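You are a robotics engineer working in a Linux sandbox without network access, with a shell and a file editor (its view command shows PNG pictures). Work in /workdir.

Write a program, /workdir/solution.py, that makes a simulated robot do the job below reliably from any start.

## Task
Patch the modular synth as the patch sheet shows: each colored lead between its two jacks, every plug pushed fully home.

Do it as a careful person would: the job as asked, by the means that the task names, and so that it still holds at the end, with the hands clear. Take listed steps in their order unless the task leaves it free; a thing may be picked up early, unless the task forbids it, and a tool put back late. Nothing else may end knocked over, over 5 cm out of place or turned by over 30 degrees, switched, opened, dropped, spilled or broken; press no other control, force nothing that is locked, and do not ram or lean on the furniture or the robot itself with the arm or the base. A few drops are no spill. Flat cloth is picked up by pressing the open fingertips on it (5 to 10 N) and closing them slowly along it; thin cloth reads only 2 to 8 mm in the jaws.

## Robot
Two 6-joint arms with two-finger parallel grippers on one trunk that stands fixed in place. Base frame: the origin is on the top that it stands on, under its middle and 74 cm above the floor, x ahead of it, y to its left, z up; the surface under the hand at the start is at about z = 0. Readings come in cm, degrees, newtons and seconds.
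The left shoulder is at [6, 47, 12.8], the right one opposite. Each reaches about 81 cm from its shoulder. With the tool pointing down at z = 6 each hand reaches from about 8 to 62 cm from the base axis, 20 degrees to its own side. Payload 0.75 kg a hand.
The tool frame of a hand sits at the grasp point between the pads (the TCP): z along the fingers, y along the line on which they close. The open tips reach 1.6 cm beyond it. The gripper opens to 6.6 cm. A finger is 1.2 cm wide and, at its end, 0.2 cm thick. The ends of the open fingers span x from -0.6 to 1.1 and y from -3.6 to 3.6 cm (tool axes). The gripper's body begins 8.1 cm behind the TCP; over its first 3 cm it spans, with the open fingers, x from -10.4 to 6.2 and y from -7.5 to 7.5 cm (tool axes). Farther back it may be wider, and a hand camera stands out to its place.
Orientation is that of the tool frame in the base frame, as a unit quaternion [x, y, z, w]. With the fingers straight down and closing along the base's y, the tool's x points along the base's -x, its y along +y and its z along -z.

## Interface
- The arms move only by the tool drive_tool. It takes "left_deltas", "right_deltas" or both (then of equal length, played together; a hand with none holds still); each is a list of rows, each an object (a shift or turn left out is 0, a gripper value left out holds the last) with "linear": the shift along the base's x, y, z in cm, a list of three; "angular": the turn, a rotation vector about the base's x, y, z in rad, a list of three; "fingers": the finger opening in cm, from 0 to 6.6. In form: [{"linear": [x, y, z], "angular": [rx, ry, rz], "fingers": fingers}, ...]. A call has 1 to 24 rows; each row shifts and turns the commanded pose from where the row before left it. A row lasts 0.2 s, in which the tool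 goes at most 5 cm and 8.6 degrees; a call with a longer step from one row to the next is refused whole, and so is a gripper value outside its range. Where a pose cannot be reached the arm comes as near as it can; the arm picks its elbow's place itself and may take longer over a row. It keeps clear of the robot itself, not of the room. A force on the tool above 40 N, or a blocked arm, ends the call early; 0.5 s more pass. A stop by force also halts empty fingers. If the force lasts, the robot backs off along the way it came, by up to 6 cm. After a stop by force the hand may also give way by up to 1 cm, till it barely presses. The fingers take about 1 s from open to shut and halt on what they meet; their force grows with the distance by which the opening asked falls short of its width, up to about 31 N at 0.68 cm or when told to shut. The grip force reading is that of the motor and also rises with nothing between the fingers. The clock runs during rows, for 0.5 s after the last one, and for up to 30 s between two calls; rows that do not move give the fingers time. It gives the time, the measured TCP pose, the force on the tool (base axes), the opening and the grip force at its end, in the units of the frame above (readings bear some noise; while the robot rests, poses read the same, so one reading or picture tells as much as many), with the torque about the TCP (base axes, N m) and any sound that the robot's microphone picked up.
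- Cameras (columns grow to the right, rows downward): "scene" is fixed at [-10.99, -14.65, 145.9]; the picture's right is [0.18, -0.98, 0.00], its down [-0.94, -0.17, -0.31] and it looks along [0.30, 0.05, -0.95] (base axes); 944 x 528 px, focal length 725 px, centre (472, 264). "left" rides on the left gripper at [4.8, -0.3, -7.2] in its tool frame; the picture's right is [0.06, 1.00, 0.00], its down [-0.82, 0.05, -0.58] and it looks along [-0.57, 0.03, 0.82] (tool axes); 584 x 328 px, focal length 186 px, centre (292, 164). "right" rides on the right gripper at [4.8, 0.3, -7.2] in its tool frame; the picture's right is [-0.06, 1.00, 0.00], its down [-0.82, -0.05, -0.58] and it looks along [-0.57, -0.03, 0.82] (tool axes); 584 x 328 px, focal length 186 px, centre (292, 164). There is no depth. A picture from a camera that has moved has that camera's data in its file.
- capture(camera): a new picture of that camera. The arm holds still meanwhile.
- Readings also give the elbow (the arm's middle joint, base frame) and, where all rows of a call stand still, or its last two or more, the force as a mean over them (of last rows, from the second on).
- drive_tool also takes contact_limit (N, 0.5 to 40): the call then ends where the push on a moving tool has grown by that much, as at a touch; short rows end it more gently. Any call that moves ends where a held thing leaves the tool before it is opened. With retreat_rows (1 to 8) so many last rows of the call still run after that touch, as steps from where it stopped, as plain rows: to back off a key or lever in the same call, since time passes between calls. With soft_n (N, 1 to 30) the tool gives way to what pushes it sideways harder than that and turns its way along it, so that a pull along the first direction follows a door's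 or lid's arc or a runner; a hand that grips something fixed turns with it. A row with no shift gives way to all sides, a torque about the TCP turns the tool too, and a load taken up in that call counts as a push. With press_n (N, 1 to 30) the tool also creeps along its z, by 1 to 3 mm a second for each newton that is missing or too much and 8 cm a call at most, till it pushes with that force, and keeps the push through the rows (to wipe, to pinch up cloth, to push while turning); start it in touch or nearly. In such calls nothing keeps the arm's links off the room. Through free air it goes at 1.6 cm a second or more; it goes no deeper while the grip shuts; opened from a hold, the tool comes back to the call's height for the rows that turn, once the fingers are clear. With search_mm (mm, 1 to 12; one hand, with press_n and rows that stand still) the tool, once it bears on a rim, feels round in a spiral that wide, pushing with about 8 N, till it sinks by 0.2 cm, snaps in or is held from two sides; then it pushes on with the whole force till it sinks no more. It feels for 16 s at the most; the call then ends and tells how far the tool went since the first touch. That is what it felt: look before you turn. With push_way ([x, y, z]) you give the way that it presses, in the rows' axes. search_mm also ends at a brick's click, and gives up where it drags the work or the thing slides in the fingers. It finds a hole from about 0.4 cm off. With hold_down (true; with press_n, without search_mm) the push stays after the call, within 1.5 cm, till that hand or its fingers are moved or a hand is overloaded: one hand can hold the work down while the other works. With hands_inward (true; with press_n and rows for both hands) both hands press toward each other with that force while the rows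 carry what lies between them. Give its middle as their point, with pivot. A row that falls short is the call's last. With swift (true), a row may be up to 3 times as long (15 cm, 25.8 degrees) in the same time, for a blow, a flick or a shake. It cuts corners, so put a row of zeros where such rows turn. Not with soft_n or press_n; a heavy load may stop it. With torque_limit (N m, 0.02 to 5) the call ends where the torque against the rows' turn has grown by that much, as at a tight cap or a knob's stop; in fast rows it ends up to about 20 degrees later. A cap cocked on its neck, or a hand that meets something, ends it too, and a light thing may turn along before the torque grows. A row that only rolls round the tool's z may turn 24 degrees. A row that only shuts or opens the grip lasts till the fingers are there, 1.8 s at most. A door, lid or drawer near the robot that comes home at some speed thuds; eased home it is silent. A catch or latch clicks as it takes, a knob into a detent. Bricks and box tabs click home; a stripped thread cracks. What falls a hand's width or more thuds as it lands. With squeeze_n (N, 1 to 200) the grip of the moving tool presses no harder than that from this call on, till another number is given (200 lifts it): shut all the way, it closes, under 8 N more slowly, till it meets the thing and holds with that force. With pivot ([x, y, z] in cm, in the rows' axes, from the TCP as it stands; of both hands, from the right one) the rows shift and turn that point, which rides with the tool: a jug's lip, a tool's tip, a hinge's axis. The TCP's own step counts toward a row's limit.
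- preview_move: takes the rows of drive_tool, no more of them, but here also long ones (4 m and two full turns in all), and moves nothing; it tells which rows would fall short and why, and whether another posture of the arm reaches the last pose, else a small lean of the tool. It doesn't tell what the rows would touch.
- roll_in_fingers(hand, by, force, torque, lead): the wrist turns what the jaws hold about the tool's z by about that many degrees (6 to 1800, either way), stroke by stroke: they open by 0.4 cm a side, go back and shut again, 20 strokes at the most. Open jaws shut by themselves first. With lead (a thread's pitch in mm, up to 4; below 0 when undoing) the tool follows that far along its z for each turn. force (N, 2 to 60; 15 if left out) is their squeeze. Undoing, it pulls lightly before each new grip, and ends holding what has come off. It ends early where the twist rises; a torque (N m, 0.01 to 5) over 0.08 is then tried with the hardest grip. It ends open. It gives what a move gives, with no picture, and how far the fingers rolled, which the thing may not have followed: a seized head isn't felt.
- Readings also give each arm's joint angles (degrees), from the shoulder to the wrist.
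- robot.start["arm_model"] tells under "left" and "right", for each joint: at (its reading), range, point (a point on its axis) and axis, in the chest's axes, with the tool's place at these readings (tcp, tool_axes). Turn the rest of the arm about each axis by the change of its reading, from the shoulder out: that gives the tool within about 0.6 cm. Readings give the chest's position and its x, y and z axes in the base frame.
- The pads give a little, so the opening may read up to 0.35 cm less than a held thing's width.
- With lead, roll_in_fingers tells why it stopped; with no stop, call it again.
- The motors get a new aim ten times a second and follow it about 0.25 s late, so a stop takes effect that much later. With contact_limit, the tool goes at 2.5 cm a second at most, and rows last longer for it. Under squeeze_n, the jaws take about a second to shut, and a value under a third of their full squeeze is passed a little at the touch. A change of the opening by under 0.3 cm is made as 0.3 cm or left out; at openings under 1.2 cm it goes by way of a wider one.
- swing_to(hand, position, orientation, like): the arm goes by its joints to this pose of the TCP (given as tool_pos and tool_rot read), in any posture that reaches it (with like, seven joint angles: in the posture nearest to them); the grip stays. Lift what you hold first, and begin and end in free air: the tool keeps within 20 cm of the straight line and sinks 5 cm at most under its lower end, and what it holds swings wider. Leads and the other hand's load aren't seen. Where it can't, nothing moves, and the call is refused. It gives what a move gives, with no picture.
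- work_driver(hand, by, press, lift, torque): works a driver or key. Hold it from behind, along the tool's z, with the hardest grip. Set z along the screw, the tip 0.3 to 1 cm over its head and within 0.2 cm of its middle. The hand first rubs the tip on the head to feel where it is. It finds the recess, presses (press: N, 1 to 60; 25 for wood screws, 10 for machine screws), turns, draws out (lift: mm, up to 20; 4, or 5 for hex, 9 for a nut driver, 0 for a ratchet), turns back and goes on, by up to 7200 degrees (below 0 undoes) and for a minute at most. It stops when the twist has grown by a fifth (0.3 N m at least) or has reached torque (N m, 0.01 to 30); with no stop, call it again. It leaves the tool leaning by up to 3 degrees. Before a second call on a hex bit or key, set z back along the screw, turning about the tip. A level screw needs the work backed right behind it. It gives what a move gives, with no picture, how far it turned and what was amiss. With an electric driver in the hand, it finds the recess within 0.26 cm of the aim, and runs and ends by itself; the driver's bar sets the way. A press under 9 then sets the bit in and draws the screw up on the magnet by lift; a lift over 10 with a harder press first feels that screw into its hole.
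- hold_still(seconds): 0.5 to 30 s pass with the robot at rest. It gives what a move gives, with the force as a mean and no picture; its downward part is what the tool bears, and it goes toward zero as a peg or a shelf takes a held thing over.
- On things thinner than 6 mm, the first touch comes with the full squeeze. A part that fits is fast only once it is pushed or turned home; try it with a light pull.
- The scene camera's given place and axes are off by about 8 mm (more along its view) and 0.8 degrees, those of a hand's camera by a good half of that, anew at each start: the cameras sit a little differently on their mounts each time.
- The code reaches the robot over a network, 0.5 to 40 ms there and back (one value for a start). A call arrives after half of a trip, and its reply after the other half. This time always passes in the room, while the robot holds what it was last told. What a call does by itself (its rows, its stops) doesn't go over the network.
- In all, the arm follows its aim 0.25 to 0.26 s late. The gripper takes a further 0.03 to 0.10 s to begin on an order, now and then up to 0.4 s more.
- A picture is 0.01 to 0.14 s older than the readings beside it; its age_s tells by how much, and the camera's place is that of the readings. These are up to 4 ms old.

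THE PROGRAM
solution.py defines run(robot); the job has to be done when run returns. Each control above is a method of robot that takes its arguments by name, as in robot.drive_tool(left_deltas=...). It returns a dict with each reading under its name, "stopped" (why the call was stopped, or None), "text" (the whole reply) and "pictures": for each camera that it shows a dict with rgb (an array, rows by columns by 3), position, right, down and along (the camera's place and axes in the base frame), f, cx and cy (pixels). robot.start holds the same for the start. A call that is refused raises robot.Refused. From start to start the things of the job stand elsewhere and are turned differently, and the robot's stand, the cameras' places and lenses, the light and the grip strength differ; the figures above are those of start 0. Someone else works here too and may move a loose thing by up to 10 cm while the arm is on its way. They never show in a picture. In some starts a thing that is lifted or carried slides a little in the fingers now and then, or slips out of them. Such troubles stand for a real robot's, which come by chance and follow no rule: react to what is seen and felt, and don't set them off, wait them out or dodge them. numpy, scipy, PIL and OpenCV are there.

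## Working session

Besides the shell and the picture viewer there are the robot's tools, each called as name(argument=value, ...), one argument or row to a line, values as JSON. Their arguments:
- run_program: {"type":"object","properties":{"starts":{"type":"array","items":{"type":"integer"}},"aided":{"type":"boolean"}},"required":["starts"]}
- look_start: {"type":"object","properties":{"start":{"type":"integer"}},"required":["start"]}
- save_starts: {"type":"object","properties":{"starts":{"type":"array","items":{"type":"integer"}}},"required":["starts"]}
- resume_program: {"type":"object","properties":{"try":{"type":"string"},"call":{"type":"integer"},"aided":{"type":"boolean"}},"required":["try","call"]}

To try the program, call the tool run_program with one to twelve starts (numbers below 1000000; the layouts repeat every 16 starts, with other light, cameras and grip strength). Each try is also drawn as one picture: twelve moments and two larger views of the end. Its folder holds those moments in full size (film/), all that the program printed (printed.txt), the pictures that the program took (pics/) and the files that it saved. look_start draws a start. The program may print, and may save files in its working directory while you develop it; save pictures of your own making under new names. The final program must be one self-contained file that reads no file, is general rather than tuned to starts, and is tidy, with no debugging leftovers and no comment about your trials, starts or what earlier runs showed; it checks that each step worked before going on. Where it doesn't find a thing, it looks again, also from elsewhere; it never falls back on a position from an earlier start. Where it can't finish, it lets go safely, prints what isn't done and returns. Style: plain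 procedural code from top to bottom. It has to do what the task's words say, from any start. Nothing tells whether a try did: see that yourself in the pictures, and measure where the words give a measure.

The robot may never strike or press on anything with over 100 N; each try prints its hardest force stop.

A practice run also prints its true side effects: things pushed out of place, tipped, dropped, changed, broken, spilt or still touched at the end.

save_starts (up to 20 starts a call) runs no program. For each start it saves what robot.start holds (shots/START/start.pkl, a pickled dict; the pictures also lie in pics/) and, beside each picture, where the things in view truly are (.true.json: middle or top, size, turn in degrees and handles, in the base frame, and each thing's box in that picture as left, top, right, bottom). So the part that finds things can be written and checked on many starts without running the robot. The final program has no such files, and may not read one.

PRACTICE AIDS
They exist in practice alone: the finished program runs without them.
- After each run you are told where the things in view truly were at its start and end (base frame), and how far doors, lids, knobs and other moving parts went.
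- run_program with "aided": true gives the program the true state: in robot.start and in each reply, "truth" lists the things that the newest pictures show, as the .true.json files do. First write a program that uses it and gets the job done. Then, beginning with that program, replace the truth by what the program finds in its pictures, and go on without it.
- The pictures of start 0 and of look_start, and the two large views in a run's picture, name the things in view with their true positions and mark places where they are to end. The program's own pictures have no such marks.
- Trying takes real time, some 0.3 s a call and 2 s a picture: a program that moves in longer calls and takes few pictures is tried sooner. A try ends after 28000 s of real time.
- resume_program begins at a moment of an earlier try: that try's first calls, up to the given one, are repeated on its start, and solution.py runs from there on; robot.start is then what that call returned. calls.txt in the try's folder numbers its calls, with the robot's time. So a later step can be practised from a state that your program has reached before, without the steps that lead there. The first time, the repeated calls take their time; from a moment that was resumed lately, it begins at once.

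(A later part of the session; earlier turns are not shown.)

```bash
cd /workdir && ls && wc -l src/*.py && cat mk.sh && cat src/a_model.py src/b_motion.py
```

```text
dev
last.sh
lg.sh
mk.sh
mont.py
old
pics
runs
sel.py
sh.sh
shots
sm.py
solution.py
src
start0
t13.py
t14.py
t15.py
t16.py
t17.py
t18.py
t19.py
t20.py
t21.py
t22.py
t23.py
t24.py
t25.py
t26.py
t27.py
t28.py
t29.py
t30.py
t31.py
t32.py
t33.py
t34.py
v
  197 src/a_model.py
  228 src/b_motion.py
  259 src/c_panel.py
  183 src/d_plugs.py
   58 src/e_sheet.py
  238 src/f_grip.py
  255 src/g_patch.py
   61 src/h_run.py
   16 src/x4.py
   17 src/x5.py
   50 src/z_dev.py
 1562 total
cd /workdir; cat $(for f in "$@"; do ls src/$f*.py; done) src/z_dev.py > solution.py; python3 -c "import ast;ast.parse(open('solution.py').read())"
"""Patches the modular synth as the patch sheet shows. Lengths are in cm, joint angles in degrees.

The hand cameras calibrate both arms on the synth's printed panel and read the sheet. Each plug is then
picked up, stood in its jack, let go and pushed home on its shoulder.
"""
import cv2
import numpy as np
from scipy.spatial.transform import Rotation

HANDS = ('left', 'right')
SIDE = {'left': 1, 'right': -1}
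OTHER = {'left': 'right', 'right': 'left'}
UP = np.array([0., 0., 1.])

# Arm: joint ranges kept to, half the play that friction leaves, and the give of each joint (degrees per N m).
LOW = np.array([-150, -85, 16, -135, 10, -172])
HIGH = np.array([150, 68, 163, 135, 122, 172])
PLAY = np.array([.2, .5, .34, .12, .04, .08])
GIVE = np.array([.45, .27, .21, .95, .5, 1.1])
PAD = np.array([0, 0, 1.1])
TIP_CORNER = np.array([.78, 0, 1.6])

# Panel frame: origin in the middle of the panel's face, x toward the knobs, y to the left.
PANEL_Z = 6.2
UPPER, LOWER = -1.2, -5.8
JACKS = {'SEQ CLOCK': (UPPER, 15.75), 'SEQ PITCH': (UPPER, 12.25), 'SEQ GATE': (LOWER, 14),
         'OSC PITCH': (UPPER, 8.75), 'OSC RAMP': (UPPER, 5.25), 'OSC PULSE': (LOWER, 7),
         'FILTER IN': (UPPER, 1.75), 'FILTER OUT': (UPPER, -1.75), 'FILTER CUTOFF': (LOWER, 0),
         'ENV OUT': (UPPER, -7), 'ENV GATE': (LOWER, -7),
         'AMP IN': (UPPER, -12.25), 'AMP OUT': (UPPER, -15.75), 'AMP LEVEL': (LOWER, -14)}
KNOBS = np.array([(4., y) for y in np.arange(-15.75, 16, 3.5)])
RING_RADIUS, KNOB_RADIUS = .85, .83
# The sheet leans back and shows the panel's layout at this scale, with its middle this far up the slope.
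SHEET_LEAN, SHEET_SCALE, SHEET_MIDDLE = np.radians(30), 1.1, 17.55

# A plug is a pair: the root of its pin and the way that the pin points.
PIN, COLLAR, BODY_END, GRIP_AT, CORD = 3.1, .5, 3.1, 2., 34.
# At this height a hand passes over the loops of patched leads.
OVER_LOOPS = 27
# No new step is begun after this many seconds.
PATIENCE = 6000
# The leads' colours: hue, its tolerance, and the least saturation.
COLOURS = {'red': (-1, 12, .55), 'orange': (24, 10, .68), 'yellow': (53, 16, .58), 'green': (133, 28, .38),
           'blue': (228, 25, .45)}

S = {}


def unit(v):
    return np.asarray(v, float) / (np.linalg.norm(v) + 1e-12)


def rz(degrees):
    c, s = np.cos(np.radians(degrees)), np.sin(np.radians(degrees))
    return np.array([[c, -s, 0], [s, c, 0], [0, 0, 1]])


def ry(degrees):
    c, s = np.cos(np.radians(degrees)), np.sin(np.radians(degrees))
    return np.array([[c, 0, s], [0, 1, 0], [-s, 0, c]])


def turn(vector):
    return cv2.Rodrigues(np.asarray(vector, float))[0]


def turn_of(matrix):
    return Rotation.from_matrix(matrix).as_rotvec()


def bearing(v):
    return np.degrees(np.arctan2(v[1], v[0]))


def wrap(degrees):
    return (degrees + 180) % 360 - 180


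def frame(z, x):
    z = unit(z)
    x = unit(x - z * np.dot(x, z))
    return np.c_[x, np.cross(z, x), z]


def shoulder(hand):
    return np.array([6, 47 * SIDE[hand], 12.8])


def chain(hand, q):
    """The joints' points and axes, and the tool's pose."""
    s = -SIDE[hand]
    upper = rz(s * q[0]) @ ry(q[1])
    fore = upper @ ry(q[2])
    rolled = fore @ rz(s * q[3])
    axes = rolled @ ry(q[4]) @ rz(s * q[5])
    base = shoulder(hand)
    elbow = base + upper @ [6, 0, 30]
    wrist = elbow + 30 * fore[:, 2]
    return ([base, base, elbow, wrist, wrist, wrist],
            [s * UP, upper[:, 1], upper[:, 1], s * fore[:, 2], rolled[:, 1], s * axes[:, 2]],
            (wrist + 19.97 * axes[:, 2], axes))


def forward(hand, q):
    return chain(hand, q)[2]


def inverse(hand, point, axes, slack=0.):
    """Joint angles for a pose of the tool, or None where it is out of range."""
    s = -SIDE[hand]
    w = point - 19.97 * axes[:, 2] - shoulder(hand)
    link, crank = np.hypot(6, 30), np.degrees(np.arctan2(6, 30))
    c = (w @ w - link ** 2 - 900) / (60 * link)
    if abs(c) > 1:
        return None
    bend = np.arccos(c)
    lift = np.degrees(np.arctan2(np.hypot(w[0], w[1]), w[2]) - np.arctan2(30 * np.sin(bend), link + 30 * c))
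    bend = np.degrees(bend)
    m = (rz(bearing(w)) @ ry(lift + bend)).T @ axes
    q = np.array([s * bearing(w), lift - crank, bend + crank, s * bearing(m[:2, 2]),
                  np.degrees(np.arccos(np.clip(m[2, 2], -1, 1))), s * bearing([-m[2, 0], m[2, 1]])])
    return q if np.all(q > LOW - slack) and np.all(q < HIGH + slack) else None


def errors(hand, state=None):
    """The arm's calibration: six joint offsets, the camera's shift and the camera's turn on its mount."""
    first = 3 + 12 * HANDS.index(hand)
    return (S['state'] if state is None else state)[first:first + 12]


def read_joints(hand):
    return np.delete(S['reading'][hand + '_joint angles'], 2)


def joints(hand):
    return read_joints(hand) + errors(hand)[:6]


def tool(hand):
    return forward(hand, joints(hand))


def opening(hand):
    return S['reading'][hand + '_width']


def upthrust(hand):
    return S['reading'][hand + '_wrist_force'][2]


def mount(hand, state=None):
    """The camera's pose in the tool frame."""
    e = errors(hand, state)
    place, axes = S['mount'][hand]
    return place + e[6:9], turn(np.radians(e[9:])) @ axes


def camera(hand, read, state=None):
    point, axes = forward(hand, read + errors(hand, state)[:6])
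    place, tilt = mount(hand, state)
    return point + axes @ place, axes @ tilt


def panel(state=None):
    x, y, yaw = (S['state'] if state is None else state)[:3]
    return np.array([x, y, PANEL_Z]), rz(yaw)


def on_panel(x, y, z=0.):
    origin, axes = panel()
    return origin + axes @ [x, y, z]


def jack_point(name):
    return on_panel(*JACKS[name])


def tip_of(plug, beyond=0.):
    return plug[0] + (PIN + beyond) * plug[1]


def middle_of(plug):
    return plug[0] - GRIP_AT * plug[1]


def spot_of(hand, at):
    """Where a point of the tool is."""
    point, axes = tool(hand)
    return point + axes @ at


def in_tool(pose, plug):
    return pose[1].T @ (plug[0] - pose[0]), pose[1].T @ plug[1]


def in_room(pose, held):
    return pose[0] + pose[1] @ held[0], pose[1] @ held[1]


def box_distance(points, low, high):
    d = np.maximum(np.subtract(low, points), points - high)
    return np.linalg.norm(np.maximum(d, 0), axis=-1) + np.minimum(d.max(-1), 0)


def rod_distance(points, a, b):
    way = np.subtract(b, a)
    t = np.clip((points - a) @ way / (way @ way), 0, 1)
    return np.linalg.norm(points - a - t[..., None] * way, axis=-1)


def room_distance(points, skip=None):
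    """How far points are from the synth, the plugs in it, the sheet and the robot's own stand."""
    origin, axes = panel()
    local = (points - origin) @ axes
    d = [box_distance(local, [-9.2, -18.5, -20], [9.2, 18.5, .1]),
         box_distance(local, [3.1, -16.7, -1], [4.9, 16.7, 1.4]),
         rod_distance(points, [0, 0, 0], [0, 0, 3]) - 5.2, rod_distance(points, [0, 0, 0], [-4, 0, 80]) - 3.2]
    d += [rod_distance(points, shoulder(h) * [1, 1, 0] - 9 * UP, shoulder(h) - 10 * UP) - 11 for h in HANDS]
    d += [rod_distance(local, JACKS[j] + (0,), JACKS[j] + (3.4,)) - .7 for j in S['standing'] if j != skip]
    if S['sheet'] is not None:
        origin, axes = S['sheet']
        d.append(box_distance((points - origin) @ axes, [0, -21, -15], [31, 21, 0]))
    return np.min(d, axis=0)


def arm_spheres(hand, q, width):
    """Balls that fill the arm and the plug that it holds: middles, radii, and which ones may reach the table."""
    half = [(.1, width / 2 + .2, 1., .6), (.1, width / 2 + .7, -1.2, .9), (.1, width / 2 + 1.4, -3.6, 1.4),
            (.1, width / 2 + 2, -6.2, 1.9), (0, 5.6, -9.8, 2.2), (0, 2.4, -10, 2.6), (4.7, .6, -8.4, 1.5),
            (-9.5, 1.4, -10.3, .8), (-10.3, 1.4, -11.6, .8), (-7, .5, -12.4, 1.8)]
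    balls = half + [(x, -y, z, r) for x, y, z, r in half] + [(0, 0, -14.5, 3.5), (0, 0, -20, 4)]
    if hand in S['held']:
        balls.append((*tip_of(S['held'][hand], -.3), .3))
    balls = np.array(balls)
    points, _, (tcp, axes) = chain(hand, q)
    return (np.vstack([tcp + balls[:, :3] @ axes.T, np.linspace(points[3], points[2], 5)[1:]]),
            np.r_[balls[:, 3], 3.5, 3.5, 3.5, 4], np.r_[balls[:, 2] > -4, np.zeros(4)])


def cord_end(hand, q):
    return tip_of(in_room(forward(hand, q), S['held'][hand]), -7.2)


def clearance(hand, q, width=None, skip=None, low=False, partner=None):
    """The least gap between the arm and the room or the other arm, or the slack of the held lead if that is less.

    With low, the fingers may come down to the table; partner is the other arm's posture, if not its present one.
    """
    other = OTHER[hand]
    partner = joints(other) if partner is None else partner
    middles, radii, ends = arm_spheres(hand, q, opening(hand) if width is None else width)
    others, sizes, _ = arm_spheres(other, partner, opening(other))
    apart = (np.linalg.norm(middles[:, None] - others, axis=2) - sizes).min(1) - 1
    gap = (np.min([room_distance(middles, skip), middles[:, 2] + 10 * low * ends, apart], axis=0) - radii).min()
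    if hand in S['held']:
        fixed = [jack_point(j) + 5 * UP for j in S['standing'] if S['standing'][j] == S['colour']]
        fixed += [cord_end(other, partner)] if other in S['held'] else []
        gap = min([gap] + [CORD - np.linalg.norm(cord_end(hand, q) - end) for end in fixed])
    return gap


def drive(aims, fingers=None, **options):
    """Sends hands through poses given as the motors read them; tells whether they got through.

    Where a held plug slips out meanwhile, the step under way is interrupted.
    """
    rows = {hand: [] for hand in aims}
    for poses in zip(*aims.values()):
        steps = [(p - S['aim'][hand][0], turn_of(r @ S['aim'][hand][1].T)) for hand, (p, r) in zip(aims, poses)]
        count = int(max(max(np.linalg.norm(shift) / 4.8, np.linalg.norm(twist) / .145) for shift, twist in steps)) + 1
        for hand, pose, (shift, twist) in zip(aims, poses, steps):
            rows[hand] += [{'linear': list(shift / count), 'angular': list(twist / count)}] * count
            S['aim'][hand] = pose
    if fingers is not None:
        for hand in rows:
            rows[hand][0] = dict(rows[hand][0], fingers=fingers)
    for first in range(0, max(map(len, rows.values())), 24):
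        S['reading'] = S['robot'].drive_tool(**{h + '_deltas': rows[h][first:first + 24] for h in rows}, **options)
        lost = [hand for hand in S['held'] if not .8 < opening(hand) < 1.6]
        if lost or S['reading']['stopped']:
            for hand in rows:
                anchor(hand)
            for hand in lost:
                dev('!! lost', hand, opening(hand))
                S['seen'][S['colour']] = tool(hand)[0]
                del S['held'][hand]
            if lost:
                raise InterruptedError
            return False
    return True


def anchor(hand):
    """Takes the place where the hand has come to rest as the start of its next move."""
    S['aim'][hand] = forward(hand, read_joints(hand) + S['slack'][hand])


def play(hand, q):
    """How far each joint trails its command; in the first three this grows with the arm's reach."""
    reach = np.linalg.norm((chain(hand, q)[0][3] - shoulder(hand))[:2])
    return PLAY * np.repeat([max(reach / 30, .85), 1], 3)


def follow(paths, fingers=None, **options):
    """Moves arms through true joint angles, leading each joint by the play that its friction takes up."""
    aims = {hand: [] for hand in paths}
    for hand, path in paths.items():
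        last = joints(hand)
        for q in path:
            moving = np.abs(q - last) > .07
            S['slack'][hand] = np.where(moving, play(hand, q) * np.sign(q - last), S['slack'][hand])
            last = np.where(moving, q, last)
            aims[hand].append(forward(hand, last - errors(hand)[:6] + S['slack'][hand]))
    through = drive(aims, fingers, **options)
    for hand in paths:
        anchor(hand)
    return through


def grip(hand, width):
    drive({hand: [S['aim'][hand]]}, width)


def wait(hand, seconds):
    drive({hand: [S['aim'][hand]] * int(seconds / .2)})


def spaced(paths, speed):
    """Samples fine paths of equal length into rows, at that many cm a second, starting and ending gently."""
    steps = []
    for hand, path in paths.items():
        poses = [forward(hand, q) for q in path]
        steps.append([max(np.linalg.norm(b[0] - a[0]) / (speed * .2), np.linalg.norm(turn_of(b[1] @ a[1].T)) / .13,
                          np.abs(qb - qa).max() / 10, 1e-6) for a, b, qa, qb in zip(poses, poses[1:], path, path[1:])])
    times = np.r_[0, np.cumsum(np.max(steps, axis=0))]
    rates = np.r_[.5, np.ones(max(int(np.ceil(times[-1] - 1.2)), 0)), .5, .2]
    at = np.cumsum(rates) / rates.sum() * times[-1]
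    return {hand: np.transpose([np.interp(at, times, column) for column in np.transpose(path)])
            for hand, path in paths.items()}


def sweep(start, end):
    return list(np.linspace(start, end, int(np.abs(end - start).max() / 4) + 2))


def straight(hand, start, end):
    """Joint angles along a straight line between two poses, or None where a part of it is out of reach."""
    twist = turn_of(end[1] @ start[1].T)
    count = int(max(np.linalg.norm(end[0] - start[0]) / 1.5, np.linalg.norm(twist) / .08)) + 2
    path = [inverse(hand, start[0] + t * (end[0] - start[0]), turn(t * twist) @ start[1], 2.5)
            for t in np.linspace(0, 1, count)]
    if any(q is None for q in path) or np.abs(np.diff(path, axis=0)).max() > 40:
        return None
    return path


def slide(hand, point, axes=None, speed=10, **options):
    """Moves the tool along a straight line; tells whether it got through."""
    now = tool(hand)
    path = straight(hand, now, (point, now[1] if axes is None else axes))
    return path is not None and follow(spaced({hand: path}, speed), **options)


def settle(hand, point, axes, tolerance=.1, at=PAD):
    """Corrects the tool until its point `at` rests where that pose puts it."""
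    q = inverse(hand, point, axes, 2.5)
    for attempt in range(5):
        miss = np.linalg.norm(spot_of(hand, at) - point - axes @ at)
        if miss < tolerance * (1 + attempt / 4) or q is None or not follow({hand: [q]}):
            break
    return miss


def raised(hand, q, height):
    """A way up from a posture to that height, drawing in toward the shoulder where the arm is too short."""
    point, axes = forward(hand, q)
    if point[2] >= height:
        return [q]
    inward = unit((shoulder(hand) - point) * [1, 1, 0])
    for share in (0, .25, .5, 1):
        path = straight(hand, (point, axes), (point + (height - point[2]) * (UP + share * inward), axes))
        if path is not None:
            return path
    return [q]


def route(hand, start, goal, width, height=0):
    """A path between two postures that keeps off the room, over a higher way where the direct one does not."""
    best = None
    ends = min(clearance(hand, q, width) for q in (start, goal))
    for z in [height] + [z for z in (14, 19, 24, 30, 36) if z > height]:
        out, back = raised(hand, start, z), raised(hand, goal, z)
        path = out + sweep(out[-1], back[-1]) + back[::-1]
        gap = min(clearance(hand, q, width) for q in path)
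        if best is None or gap > best[0] + .2:
            best = gap, path
        if gap > min(2.5, ends - .3):
            break
    return best[1] if best[0] > min(.8, ends - .3) else None


def travel(hand, goal, fingers=None, speed=20, height=0):
    """Moves to a posture by a clear route; tells whether it got there."""
    if goal is None:
        return False
    path = route(hand, joints(hand), goal, max(opening(hand), fingers or 0), height)
    return path is not None and follow(spaced({hand: path}, speed), fingers)


def together(goals, speed=12):
    """Moves both arms to their postures at once, if that way is clear; tells whether they got there."""
    if any(q is None for q in goals.values()):
        return False
    paths = {hand: np.linspace(joints(hand), goals[hand], 25) for hand in HANDS}
    gaps = [min(clearance(hand, paths[hand][k], partner=paths[OTHER[hand]][k]) for hand in HANDS) for k in range(25)]
    dev('together', min(gaps), gaps[0], gaps[-1])
    return min(gaps) > min(.8, gaps[0] - .3) and follow(spaced(paths, speed))


def parking(hand):
    return inverse(hand, np.array([27, 48 * SIDE[hand], 27.]), frame([.25, 0, -1], [-1, 0, 0]))


def park(hand):
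    return np.abs(joints(hand) - parking(hand)).max() < 8 or travel(hand, parking(hand), height=OVER_LOOPS)
```

```bash
cd /workdir && cat src/c_panel.py src/d_plugs.py
```

```text
def look(hand):
    """A picture from the hand, with the camera's calibrated pose in the base frame."""
    picture = S['robot'].capture(camera=hand)['pictures'][hand]
    view = {key: picture[key] for key in ('rgb', 'f', 'cx', 'cy')}
    view.update(hand=hand, read=read_joints(hand), width=opening(hand))
    view['pose'] = camera(hand, view['read'])
    return view


def project(view, points, pose=None):
    place, axes = pose or view['pose']
    local = (points - place) @ axes
    return local[..., :2] / np.maximum(local[..., 2:], 1e-3) * view['f'] + [view['cx'] - .5, view['cy'] - .5]


def ray(view, pixel):
    return view['pose'][1] @ unit([pixel[0] + .5 - view['cx'], pixel[1] + .5 - view['cy'], view['f']])


def sample(image, pixels):
    """Values of an image between its pixels; NaN outside it."""
    where = np.clip(pixels, -10, 5000).astype('f4')
    values = cv2.remap(image, where if where.ndim == 3 else where.reshape(1, -1, 2), None, cv2.INTER_LINEAR,
                       borderValue=(np.nan,) * 4)
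    return values.reshape(pixels.shape[:-1] + image.shape[2:])


def contrast(image, size):
    """The image's detail up to that size, with strong and weak contrast brought nearer to each other."""
    known = np.isfinite(image).astype('f4')
    fine, broad = [cv2.GaussianBlur(np.nan_to_num(image), (0, 0), s) / (cv2.GaussianBlur(known, (0, 0), s) + 1e-6)
                   for s in (size / 5, size)]
    return np.tanh((fine - broad) / .2) * known


def panel_drawing(eye, step, scale, yaw):
    """The panel from above as an eye at that place sees it, in logarithms of brightness."""
    rows, columns = 2 * int(12 / step), 2 * int(23 / step)
    image = np.full((2 * rows, 2 * columns), -.3, 'f4')
    size = 2 * scale / step

    def pixel(p):
        return np.round([columns - .5, rows - .5] - size * (np.array(p) @ rz(yaw)[:2, :2].T)[..., ::-1]).astype(int)

    boxes = [(-9.1, 9.1, -18.5, 18.5, -1.2), (-8.3, 6.3, -17.5, 17.5, 0)]
    for x0, x1, y0, y1, value in boxes + [(-8.3, 6.3, y, y, -1.) for y in (-10.5, -3.5, 3.5, 10.5)]:
        cv2.fillConvexPoly(image, pixel([(x0, y0), (x0, y1), (x1, y1), (x1, y0)]), value)
    for jack in JACKS.values():
        cv2.circle(image, tuple(pixel(jack)), int(RING_RADIUS * size), -.8, -1)
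    for knob in KNOBS:
        top = knob + (knob - eye[:2]) * 1.3 / max(eye[2] - 1.3, 1)
        cv2.line(image, tuple(pixel(knob)), tuple(pixel(top)), -1.2, int(2 * KNOB_RADIUS * size))
    return cv2.resize(image, (columns, rows), interpolation=cv2.INTER_AREA)


def match_panel(view, pose, reach, yaws, scales, step):
    """Camera poses in the panel frame under which the picture best matches the panel's drawing, best first."""
    place, axes = pose
    rows, columns = int((12 + reach) / step), int((23 + reach) / step)
    x, y = np.meshgrid((rows - .5 - np.arange(2 * rows)) * step, (columns - .5 - np.arange(2 * columns)) * step,
                       indexing='ij')
    ground = np.stack([x, y, 0 * x], -1)
    flat = sample(np.log(view['rgb'].astype('f4').mean(2) + 12), project(view, ground, pose))
    flat = contrast(flat, 1 / step) * np.clip(2.5 * place[2] / np.linalg.norm(ground - place, axis=2), 0, 1)
    found = []
    for yaw in yaws:
        for scale in scales:
            drawing = contrast(panel_drawing(place, step, scale, yaw), 1 / step)
            score = cv2.matchTemplate(flat.astype('f4'), drawing, cv2.TM_CCORR) / scale
            at = np.unravel_index(score.argmax(), score.shape)
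            shift = np.r_[((np.array(score.shape) - 1) / 2 - at) * step, 0]
            found.append((score[at], (rz(-yaw) @ (place - shift) / scale, rz(-yaw) @ axes)))
    return [pose for _, pose in sorted(found, key=lambda item: -item[0])]


def panel_marks(eye):
    """Points on the panel's edges and lines: place, way to the brighter side, and kind (a jack's number, or less)."""
    marks = []
    for number, jack in enumerate(JACKS.values()):
        marks += [(jack + RING_RADIUS * way, way, number) for way in (rz(a)[:2, 0] for a in np.arange(16) * 22.5)]
    for x in np.arange(-7.9, 6.1, .5):
        marks += [((x, y), (0, 1), -1) for y in (-10.5, -3.5, 3.5, 10.5)]
        marks += [((x, 17.46 * s), (0, -s), -2) for s in (-1, 1)]
    for y in np.arange(-17, 17.1, .5):
        marks.append(((-8.31, y), (1, 0), -2))
        sight = (6.3, y) + np.linspace(0, min(1, 1.5 / eye[2]), 8)[:, None, None] * (eye[:2] - (6.3, y))
        if np.linalg.norm(sight - KNOBS, axis=2).min() > KNOB_RADIUS + .3:
            marks.append(((6.31, y), (-1, 0), -2))
    for knob in KNOBS[np.linalg.norm(eye[:2] - KNOBS, axis=1) > .5 * eye[2]]:
        ways = [rz(bearing(eye[:2] - knob) + a)[:2, 0] for a in (-56, -28, 0, 28, 56)]
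        marks += [(knob + KNOB_RADIUS * way, way, -2) for way in ways]
    places, ways, kinds = zip(*marks)
    return np.c_[places, np.zeros(len(marks))], np.c_[ways, np.zeros(len(marks))], np.array(kinds)


def fit_marks(view, pose, marks, spread, spans):
    """Pulls a camera pose onto the edges seen near the marks.

    Gives the pose, its information matrix, the number of jacks that fit and the share of marks that fit.
    """
    grey = cv2.GaussianBlur(view['rgb'].astype('f4').mean(2), (0, 0), .6)
    places, ways, kinds = marks
    place, axes = pose
    prior = np.repeat([spread ** -2, (spread / 35) ** -2], 3)
    offsets = np.arange(-14, 14.1, .5)
    every = np.arange(len(places))
    for span in spans:
        pixels, along, across = [project(view, places + .01 * d, (place, axes))
                                 for d in (0, np.cross(UP, ways), ways)]
        normal = (along - pixels)[:, ::-1] * [1, -1]
        normal /= np.linalg.norm(normal, axis=1)[:, None] + 1e-9
        gain = ((across - pixels) * normal).sum(1) / .01
        normal, gain = normal * np.sign(gain)[:, None], np.abs(gain)
        profile = sample(grey, pixels[:, None] + offsets[:, None] * normal[:, None])
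        before, middle, after, at = profile[:, :-6], profile[:, 3:-3], profile[:, 6:], offsets[3:-3]
        level = np.fmax.reduce(profile[:, 18:-18], axis=1)[:, None] + 15
        strength = np.nan_to_num(np.where(kinds[:, None] == -1, 2 * (np.minimum(before, after) - middle),
                                          profile[:, 4:-2] - profile[:, 2:-4] + .3 * (after - before)) / level)
        peaks = (strength >= np.roll(strength, -1, 1)) & (strength > np.roll(strength, 1, 1))
        reach = np.clip(gain * span, 1.2, 11)[:, None]
        score = np.minimum(strength, .3) * peaks * (np.abs(at) <= reach) * np.exp(-.5 * (at / reach) ** 2)
        best = np.clip(score.argmax(1), 1, len(at) - 2)
        a, b, c = (strength[every, best + k] for k in (-1, 0, 1))
        seen = (np.isfinite(profile[:, 22:-22]).all(1) & (gain > 1.3) & (level[:, 0] > 50)
                & ((places - place) @ axes[:, 2] > 2))
        used = seen & (score[every, best] > .06)
        edges = (pixels + (at[best] + .25 * (a - c) / np.minimum(a - 2 * b + c, -1e-6))[:, None] * normal)[used]
        noise = .35 + .03 * gain[used]
        for _ in range(4):
            misses = [((project(view, places[used], (place + d[:3], turn(d[3:]) @ axes)) - edges)
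                       * normal[used]).sum(1) for d in np.vstack([np.zeros(6), np.eye(6) * 1e-4])]
            miss, slope = misses[0], (np.array(misses[1:]) - misses[0]) / 1e-4
            weight = .25 / (noise * (1 + (miss / (noise + .4 * gain[used] * (span - .2))) ** 2 / 2)) ** 2
            information = slope * weight @ slope.T
            gone = np.r_[place - pose[0], turn_of(axes @ pose[1].T)]
            step = np.linalg.solve(information + np.diag(prior), -slope @ (weight * miss) - prior * gone)
            place, axes = place + step[:3], turn(step[3:]) @ axes
    good = kinds[used][np.abs(miss) < 2 * noise]
    return (place, axes), information, np.sum(np.bincount(good[good >= 0]) >= 10), len(good) / max(seen.sum(), 1)


def learn(miss_of, noise):
    """Updates the estimate of the synth's place and the arms' errors by one measurement (a Kalman step)."""
    start, doubt = S['state'], S['doubt']
    state = start
    for _ in range(3):
        miss = miss_of(state)
        slope = np.transpose([(miss_of(state + d) - miss) / 1e-3 for d in np.eye(len(state)) * 1e-3])
        gain = doubt @ slope.T @ np.linalg.inv(slope @ doubt @ slope.T + noise)
        state = start - gain @ (miss + slope @ (start - state))
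    S['state'], S['doubt'] = state, doubt - gain @ slope @ doubt


def eye_over_panel(view, state=None):
    origin, axes = panel(state)
    place, tilt = camera(view['hand'], view['read'], state)
    return axes.T @ (place - origin), axes.T @ tilt


def track_panel(view, wide=False, note=True):
    """Finds the panel in a picture. Sets the picture's pose by it and, with note, learns from it."""
    expected = eye_over_panel(view)
    if expected[0][2] < 1.5:
        return False

    def guesses():
        if not wide:
            yield expected, .5, (.4, .3, .2, .2)
        search = (26, range(-40, 41, 4), (.94, 1.03), .3) if wide else (3, (-5, -2.5, 0, 2.5, 5), (.9, .95, 1, 1.05, 1.11), .2)
        for pose in match_panel(view, expected, *search)[:3]:
            yield pose, 2, (.9, .9, .7, .7, .5, .3, .2, .2)

    for guess, spread, spans in guesses():
        pose, information, jacks, share = fit_marks(view, guess, panel_marks(guess[0]), spread, spans)
        if share > .62 and jacks >= (6 if wide else 2):
            break
    else:
        return False

    def miss_of(state):
        place, axes = eye_over_panel(view, state)
        return np.r_[place - pose[0], turn_of(axes @ pose[1].T)]

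    dev('      track', wide, jacks, share, miss_of(S['state'])[:3], np.degrees(miss_of(S['state'])[3:]))
    if note and np.abs(miss_of(S['state'])[:2]).max() > 1.2 and (wide or S['sheet'] is not None):
        if jacks < 4:
            return False
        S['doubt'][:3], S['doubt'][:, :3] = 0, 0
        S['doubt'][:3, :3] = np.diag([20., 20., 30.]) ** 2
    if note:
        learn(miss_of, np.linalg.inv(information + np.eye(6)) + np.diag(np.repeat([.12, .005], 3) ** 2))
    origin, axes = panel()
    view['pose'] = origin + axes @ pose[0], axes @ pose[1]
    return True


def learn_fingertips(hand, views):
    """Calibrates the camera's mount on the corners of the open fingers, which stay put from picture to picture."""
    grey = np.percentile([v['rgb'].mean(2) for v in views], 70, axis=0).astype('f4')
    view = views[0]
    for side in (-1, 1):
        corner = TIP_CORNER + [0, side * 3.38, 0]
        guess = project(view, corner, mount(hand))
        grid = guess + np.stack(np.meshgrid(*[np.arange(-32, 32, .25)] * 2), -1)
        patch = sample(grey, grid)
        dark = patch < (np.percentile(patch, 5) + np.percentile(patch, 70)) / 2
        _, labels, stats, _ = cv2.connectedComponentsWithStats(dark.astype('u1'))
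        if len(stats) < 2:
            continue
        finger = grid[labels == 1 + stats[1:, 4].argmax()]
        seen = finger[np.argmax(finger @ [-.62 * side, -.78])]
        if np.abs(seen - guess).max() < 30:
            learn(lambda state: project(view, corner, mount(hand, state)) - seen, np.eye(2) * .8 ** 2)


def facing(heading, lean):
    """The tool's axes with the fingers dipping by `lean` below the level and the camera underneath."""
    return rz(heading) @ ry(lean) @ frame([1, 0, 0], [0, 0, -1])


def aimed(hand, target, distance, axes, tilt=14):
    """The posture with these axes from which the camera sees the target that many degrees above its middle."""
    place, eye = mount(hand)
    sight = axes @ eye @ [0, -np.sin(np.radians(tilt)), np.cos(np.radians(tilt))]
    return inverse(hand, target - distance * sight - axes @ place, axes)


def calibrate(hand):
    """Views the panel from several sides; tells whether it was found often enough."""
    side, views, found = SIDE[hand], [], 0
    for y, distance, heading, lean, roll in ((4, 27, 0, 96, 0), (6, 22, 45, 75, 0), (9, 20, 10, 105, 20), (4, 21, 80, 92, 0),
                                             (7, 19, 15, 70, -22), (-3, 20, 30, 58, 15), (8, 17, 5, 55, 0),
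                                             (2, 26, 50, 85, 0)):
        axes = facing(S['state'][2] - side * heading, lean) @ rz(side * roll)
        goal = aimed(hand, on_panel(-2, side * y), distance, axes)
        if goal is not None and clearance(hand, goal, 6.6) > 2.5 and travel(hand, goal, 6.6):
            views.append(look(hand))
            found += (found > 0 and track_panel(views[-1])) or track_panel(views[-1], wide=True)
    if len(views) > 2:
        learn_fingertips(hand, views)
    return found >= 3


def begin(robot):
    start = robot.start
    S.update(robot=robot, reading=start, standing={}, held={}, seen={}, colour=None, sheet=None, mount={}, aim={}, white={},
             slack={hand: np.zeros(6) for hand in HANDS}, state=np.r_[31., np.zeros(26)],
             doubt=np.diag(np.r_[20, 20, 30, [.9, .9, .9, 1.8, 1.8, 2.5, .45, .45, .45, .45, .45, .45] * 2] ** 2))
    for hand in HANDS:
        picture = start['pictures'][hand]
        axes = Rotation.from_quat(start[hand + '_tool_rot']).as_matrix()
        eye = Rotation.from_matrix(np.c_[picture['right'], picture['down'], picture['along']]).as_matrix()
        S['mount'][hand] = axes.T @ np.subtract(picture['position'], start[hand + '_tool_pos']), axes.T @ eye
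        rgb = picture['rgb'].reshape(-1, 3).astype('f4')
        grey = rgb[(rgb.min(1) > .55 * rgb.max(1)) & (rgb.min(1) > 45) & (rgb.max(1) < 245)]
        S['white'][hand] = np.median(grey / grey[:, 1:2], axis=0)
        anchor(hand)


def tint(view, colour):
    """How much each pixel looks like that colour's plastic, from 0 to 1, allowing for deep shade and glare."""
    if colour not in view:
        rgb = cv2.GaussianBlur(view['rgb'].astype('f4') / S['white'][view['hand']], (0, 0), .7)
        hue, saturation, value = cv2.split(cv2.cvtColor(rgb, cv2.COLOR_RGB2HSV))
        middle, spread, least = COLOURS[colour]
        spread = spread + 14 * np.clip(1 - value / 110, 0, 1)
        least = least - .2 * np.clip((view['rgb'].max(2) - 230.) / 15, 0, 1)
        view[colour] = (np.clip((spread - np.abs(wrap(hue - middle))) / 4 + .5, 0, 1)
                        * np.clip((saturation - least) / .25 + .5, 0, 1) * np.clip(saturation * value / 5 - .8, 0, 1)
                        ).astype('f4')
    return view[colour]


def plug_outline():
    """Groups of points on a plug's edges (along the pin, sideways, toward the eye), with normals and weights."""
    groups = []
    for side in (-1, 1):
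        for back, front, r0, r1, weight in ((-2.9, -1.9, .68, .68, .8), (-1.7, -.7, .68, .67, 1), (-4, -3.3, .26, .43, .5),
                                            (.5, 1.4, .31, .31, .6), (1.6, 2.5, .31, .31, .8)):
            groups.append((np.linspace([back, side * r0, 0], [front, side * r1, 0], 4), [0, side, 0], weight))
        arc = np.radians(np.linspace(10, 50, 4) * side)
        for along, radius, weight in ((-2.98, .68, 1), (-COLLAR, .66, 1.2), (0, .66, .5)):
            groups.append((np.c_[np.full(4, along), radius * np.sin(arc), radius * np.cos(arc)], [1, 0, 0], weight))
    groups.append((np.array([[PIN - .11, -.1, .15], [PIN - .05, -.03, .15], [PIN - .05, .03, .15], [PIN - .11, .1, .15]]), [1, 0, 0], 1.2))
    points, normals, weights = (np.array(column, float) for column in zip(*groups))
    return points, normals[:, None], weights / weights.sum()


def plug_patches():
    """Points on and around a plug, their part's number, and how much each part counts for or against its colour."""
    body = [(s, u, .4) for s in np.linspace(-2.8, -.8, 5) for u in (-.45, 0, .45)]
    tail = [(s, 0, 0) for s in (-3.6, -4, -4.5, -5)]
    beside = [(s, u, 0) for s in (-2.8, -2.2, -1.5, -.9) for u in (-1, 1)]
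    neck = [(s, u, 0) for s in (-4.2, -4.8) for u in (-.65, .65)]
    front = [(-.2, u, .5) for u in (-.4, 0, .4)] + [(s, 0, 0) for s in (.4, 1.2, 2)]
    parts = body, tail, beside, neck, front
    member = np.repeat(np.eye(5), [len(part) for part in parts], axis=0)
    return np.vstack(parts), member / member.sum(0), np.array([.72, .28, -.48, -.2, -.42])


OUTLINE, PATCHES = plug_outline(), plug_patches()


def plug_axes(view, roots, ways):
    toward = view['pose'][0] - roots
    toward -= ways * np.sum(toward * ways, axis=1, keepdims=True)
    toward /= np.linalg.norm(toward, axis=1, keepdims=True) + 1e-9
    return np.stack([ways, np.cross(toward, ways), toward], 1)


def plug_parts(view, colour, roots, ways):
    """For each of many plug poses, how much of the colour shows on each of its parts."""
    shown = sample(tint(view, colour), project(view, roots[:, None] + PATCHES[0] @ plug_axes(view, roots, ways)))
    return np.nan_to_num(shown, nan=.25) @ PATCHES[1]


def plug_quality(view, colour, plug, strict=False):
    """How clearly a picture shows the plug in that pose, from 0 to 1; with strict, also its outline and cord."""
    body, tail, beside, neck, front = plug_parts(view, colour, plug[0][None], plug[1][None])[0]
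    return min(body, 1.1 - front, *((tail + .4, 1.1 - beside, 1.3 - neck) if strict else (1.6 - beside,)))


def plug_score(view, colour, roots, ways, pixels):
    """How well colours and edges (compared that many pixels to either side) agree with each of many plug poses."""
    if 'shades' not in view:
        view['shades'] = cv2.GaussianBlur(view['rgb'].astype('f4'), (0, 0), .7)
    points, normals, weights = OUTLINE
    axes = plug_axes(view, roots, ways)
    step = (pixels / view['f'] * np.linalg.norm(view['pose'][0] - roots, axis=1))[:, None, None, None] * normals
    inner, outer = [sample(view['shades'], project(view, roots[:, None] + p.reshape(len(roots), -1, 3) @ axes))
                    .reshape(len(roots), -1, 4, 3).mean(2) for p in (points - step, points + step)]
    edges = np.nan_to_num(np.linalg.norm(inner - outer, axis=2) / (np.linalg.norm(inner + outer, axis=2) + 40))
    return .6 * plug_parts(view, colour, roots, ways) @ PATCHES[2] + edges / (edges + .12) @ weights


def climb(score_of, spread, rounds):
    """The best-scoring numbers near zero, by drawing from a cloud that closes in on the best ones."""
    chance = np.random.default_rng(1)
    mean, shape = np.zeros(len(spread)), np.diag(spread) ** 2
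    for k in range(rounds):
        tries = chance.multivariate_normal(mean, shape, 300 if k else 1200)
        tries[0] = mean
        best = tries[np.argsort(-score_of(tries, k))[:30]]
        shape = .25 * shape + .75 * (best - mean).T @ (best - mean) / len(best) + 1e-8 * np.eye(len(mean))
        mean = best.mean(0)
    return mean


def fit_plug(views, colour, plug, spread, penalty, rounds=16):
    """The plug's pose that suits the pictures best, and how clearly the last one shows it.

    The search starts within `spread` of the given pose: across the line of sight, along it, and in direction.
    """
    sight = frame(middle_of(plug) - views[-1]['pose'][0], np.array([.36, .48, .8]))
    turns = frame(plug[1], np.array([.8, .36, .48]))[:, :2]

    def poses(tries):
        ways = plug[1] + tries[..., 3:] @ turns.T
        ways /= np.linalg.norm(ways, axis=-1, keepdims=True)
        return middle_of(plug) + tries[..., :3] @ sight.T + GRIP_AT * ways, ways

    def score_of(tries, k):
        return sum(plug_score(v, colour, *poses(tries), max(3 - k / 3, 1.)) for v in views) - penalty(*poses(tries))

    found = poses(climb(score_of, np.repeat(spread, (2, 1, 2)), rounds))
    return found, plug_quality(views[-1], colour, found)


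def over_floor(roots, ways):
    """How high each plug's lowest point is over the table or the panel."""
    origin, axes = panel()
    floor = PANEL_Z * np.all(np.abs((roots - 1.5 * ways - origin) @ axes)[..., :2] < [9.2, 18.5], axis=-1)
    rise, belly = ways[..., 2], .7 * np.sqrt(1.0001 - ways[..., 2] ** 2)
    return roots[..., 2] - floor + np.min([PIN * rise - .1, -belly, -BODY_END * rise - belly], axis=0)


def unrest(roots, ways):
    """A penalty for poses in which a plug does not rest on anything, or does not lie flat."""
    gap = over_floor(roots, ways)
    return np.minimum(.1 * gap ** 2, .06) + .1 * np.clip(-gap - .6, 0, 20) + np.minimum(ways[:, 2] ** 2, .03)


def slant(roots, ways):
    """A penalty for poses in which a plug does not hang or stand pin down."""
    return .15 * (1 + ways[:, 2])


def unhidden(view, pixels):
    """Which of these pixels lie in the picture and clear of the hand's own fingers."""
    (x0, y0), (x1, y1) = project(view, TIP_CORNER + np.outer([-.5, .5], [0, view['width'], 0]), mount(view['hand']))
    x, y = pixels[..., 0], pixels[..., 1]
    outward = np.maximum(x0 - x, x - x1)
    below = y - np.where(x < view['cx'], y0, y1)
    return ((below < np.minimum(.28 * outward, 34) - 2) | (outward < .15 * np.maximum(below, 0) - 2)) & (
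        (x > 0) & (x < 2 * view['cx'] - 1) & (y > 0) & (y < 2 * view['cy'] - 1))


def believable(view, plug):
    """Whether a plug could be seen there: on the table, side on, unhidden, and not a spot printed on the sheet."""
    eye, middle = view['pose'][0], middle_of(plug)
    sight = unit(middle - eye)
    if S['sheet'] is not None:
        origin, axes = S['sheet']
        start, way = (eye - origin) @ axes, sight @ axes
        hit = start - way * start[2] / min(way[2], -1e-3)
        if 0 < hit[0] < 31 and abs(hit[1]) < 21 and np.linalg.norm(hit - start) < 1.35 * np.linalg.norm(middle - eye):
            return False
    return (0 < middle[0] < 66 and abs(middle[1]) < 68 and -1.5 < over_floor(*plug) < 9 and abs(sight @ plug[1]) < .87
            and sight[2] < -.1 and 7 < np.linalg.norm(middle - eye) < 52
            and room_distance(middle[None])[0] > -.3
            and unhidden(view, project(view, plug[0] - np.outer([.2, 3.4], plug[1]))).all())


def spot_plugs(view, colour, penalty=unrest):
    """The loose plugs of that colour in a picture, the clearest first."""
    thickness = cv2.distanceTransform((tint(view, colour) > .5).astype('u1'), cv2.DIST_L2, 5)
    thickness = cv2.GaussianBlur(thickness, (0, 0), 1)
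    rows, columns = np.nonzero((thickness >= cv2.dilate(thickness, np.ones((7, 7)))) & (thickness > 1.8))
    chance, eye, seeds = np.random.default_rng(0), view['pose'][0], []
    for k in np.argsort(-thickness[rows, columns])[:60]:
        sight = ray(view, (columns[k], rows[k]))
        ranges = .7 * view['f'] / thickness[rows[k], columns[k]] / (sight @ view['pose'][1][:, 2])
        ranges *= np.exp(chance.normal(0, .2, 1500))
        ways = chance.normal(0, 1, (1500, 3))
        if sight[2] < -.2:
            ranges[:600], ways[:600, 2] = (.7 - eye[2]) / sight[2], 0
        ways /= np.linalg.norm(ways, axis=1, keepdims=True)
        roots = eye + ranges[:, None] * sight + chance.uniform(1.1, 2.7, (1500, 1)) * ways
        scores = plug_parts(view, colour, roots, ways) @ PATCHES[2] - penalty(roots, ways) - (np.abs(ways @ sight) > .85)
        seed = roots[scores.argmax()], ways[scores.argmax()]
        if scores.max() > .5 and 0 < seed[0][0] < 70 and abs(seed[0][1]) < 72 and seed[0][2] < 18 and sight[2] < -.05:
            seeds.append((scores.max(), seed))
    found = []
    for _, plug in sorted(seeds, key=lambda seed: -seed[0])[:8]:
        if all(np.linalg.norm(np.cross(middle_of(p) - eye, unit(middle_of(plug) - eye))) > 1.3 for _, p in found):
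            plug = fit_plug([view], colour, plug, (.15, .05 * np.linalg.norm(plug[0] - eye), .15), penalty, 12)[0]
            quality = plug_quality(view, colour, plug, strict=True)
            if quality > .72 and believable(view, plug):
                found.append((quality, plug))
    return [plug for _, plug in sorted(found, key=lambda item: -item[0])]
```

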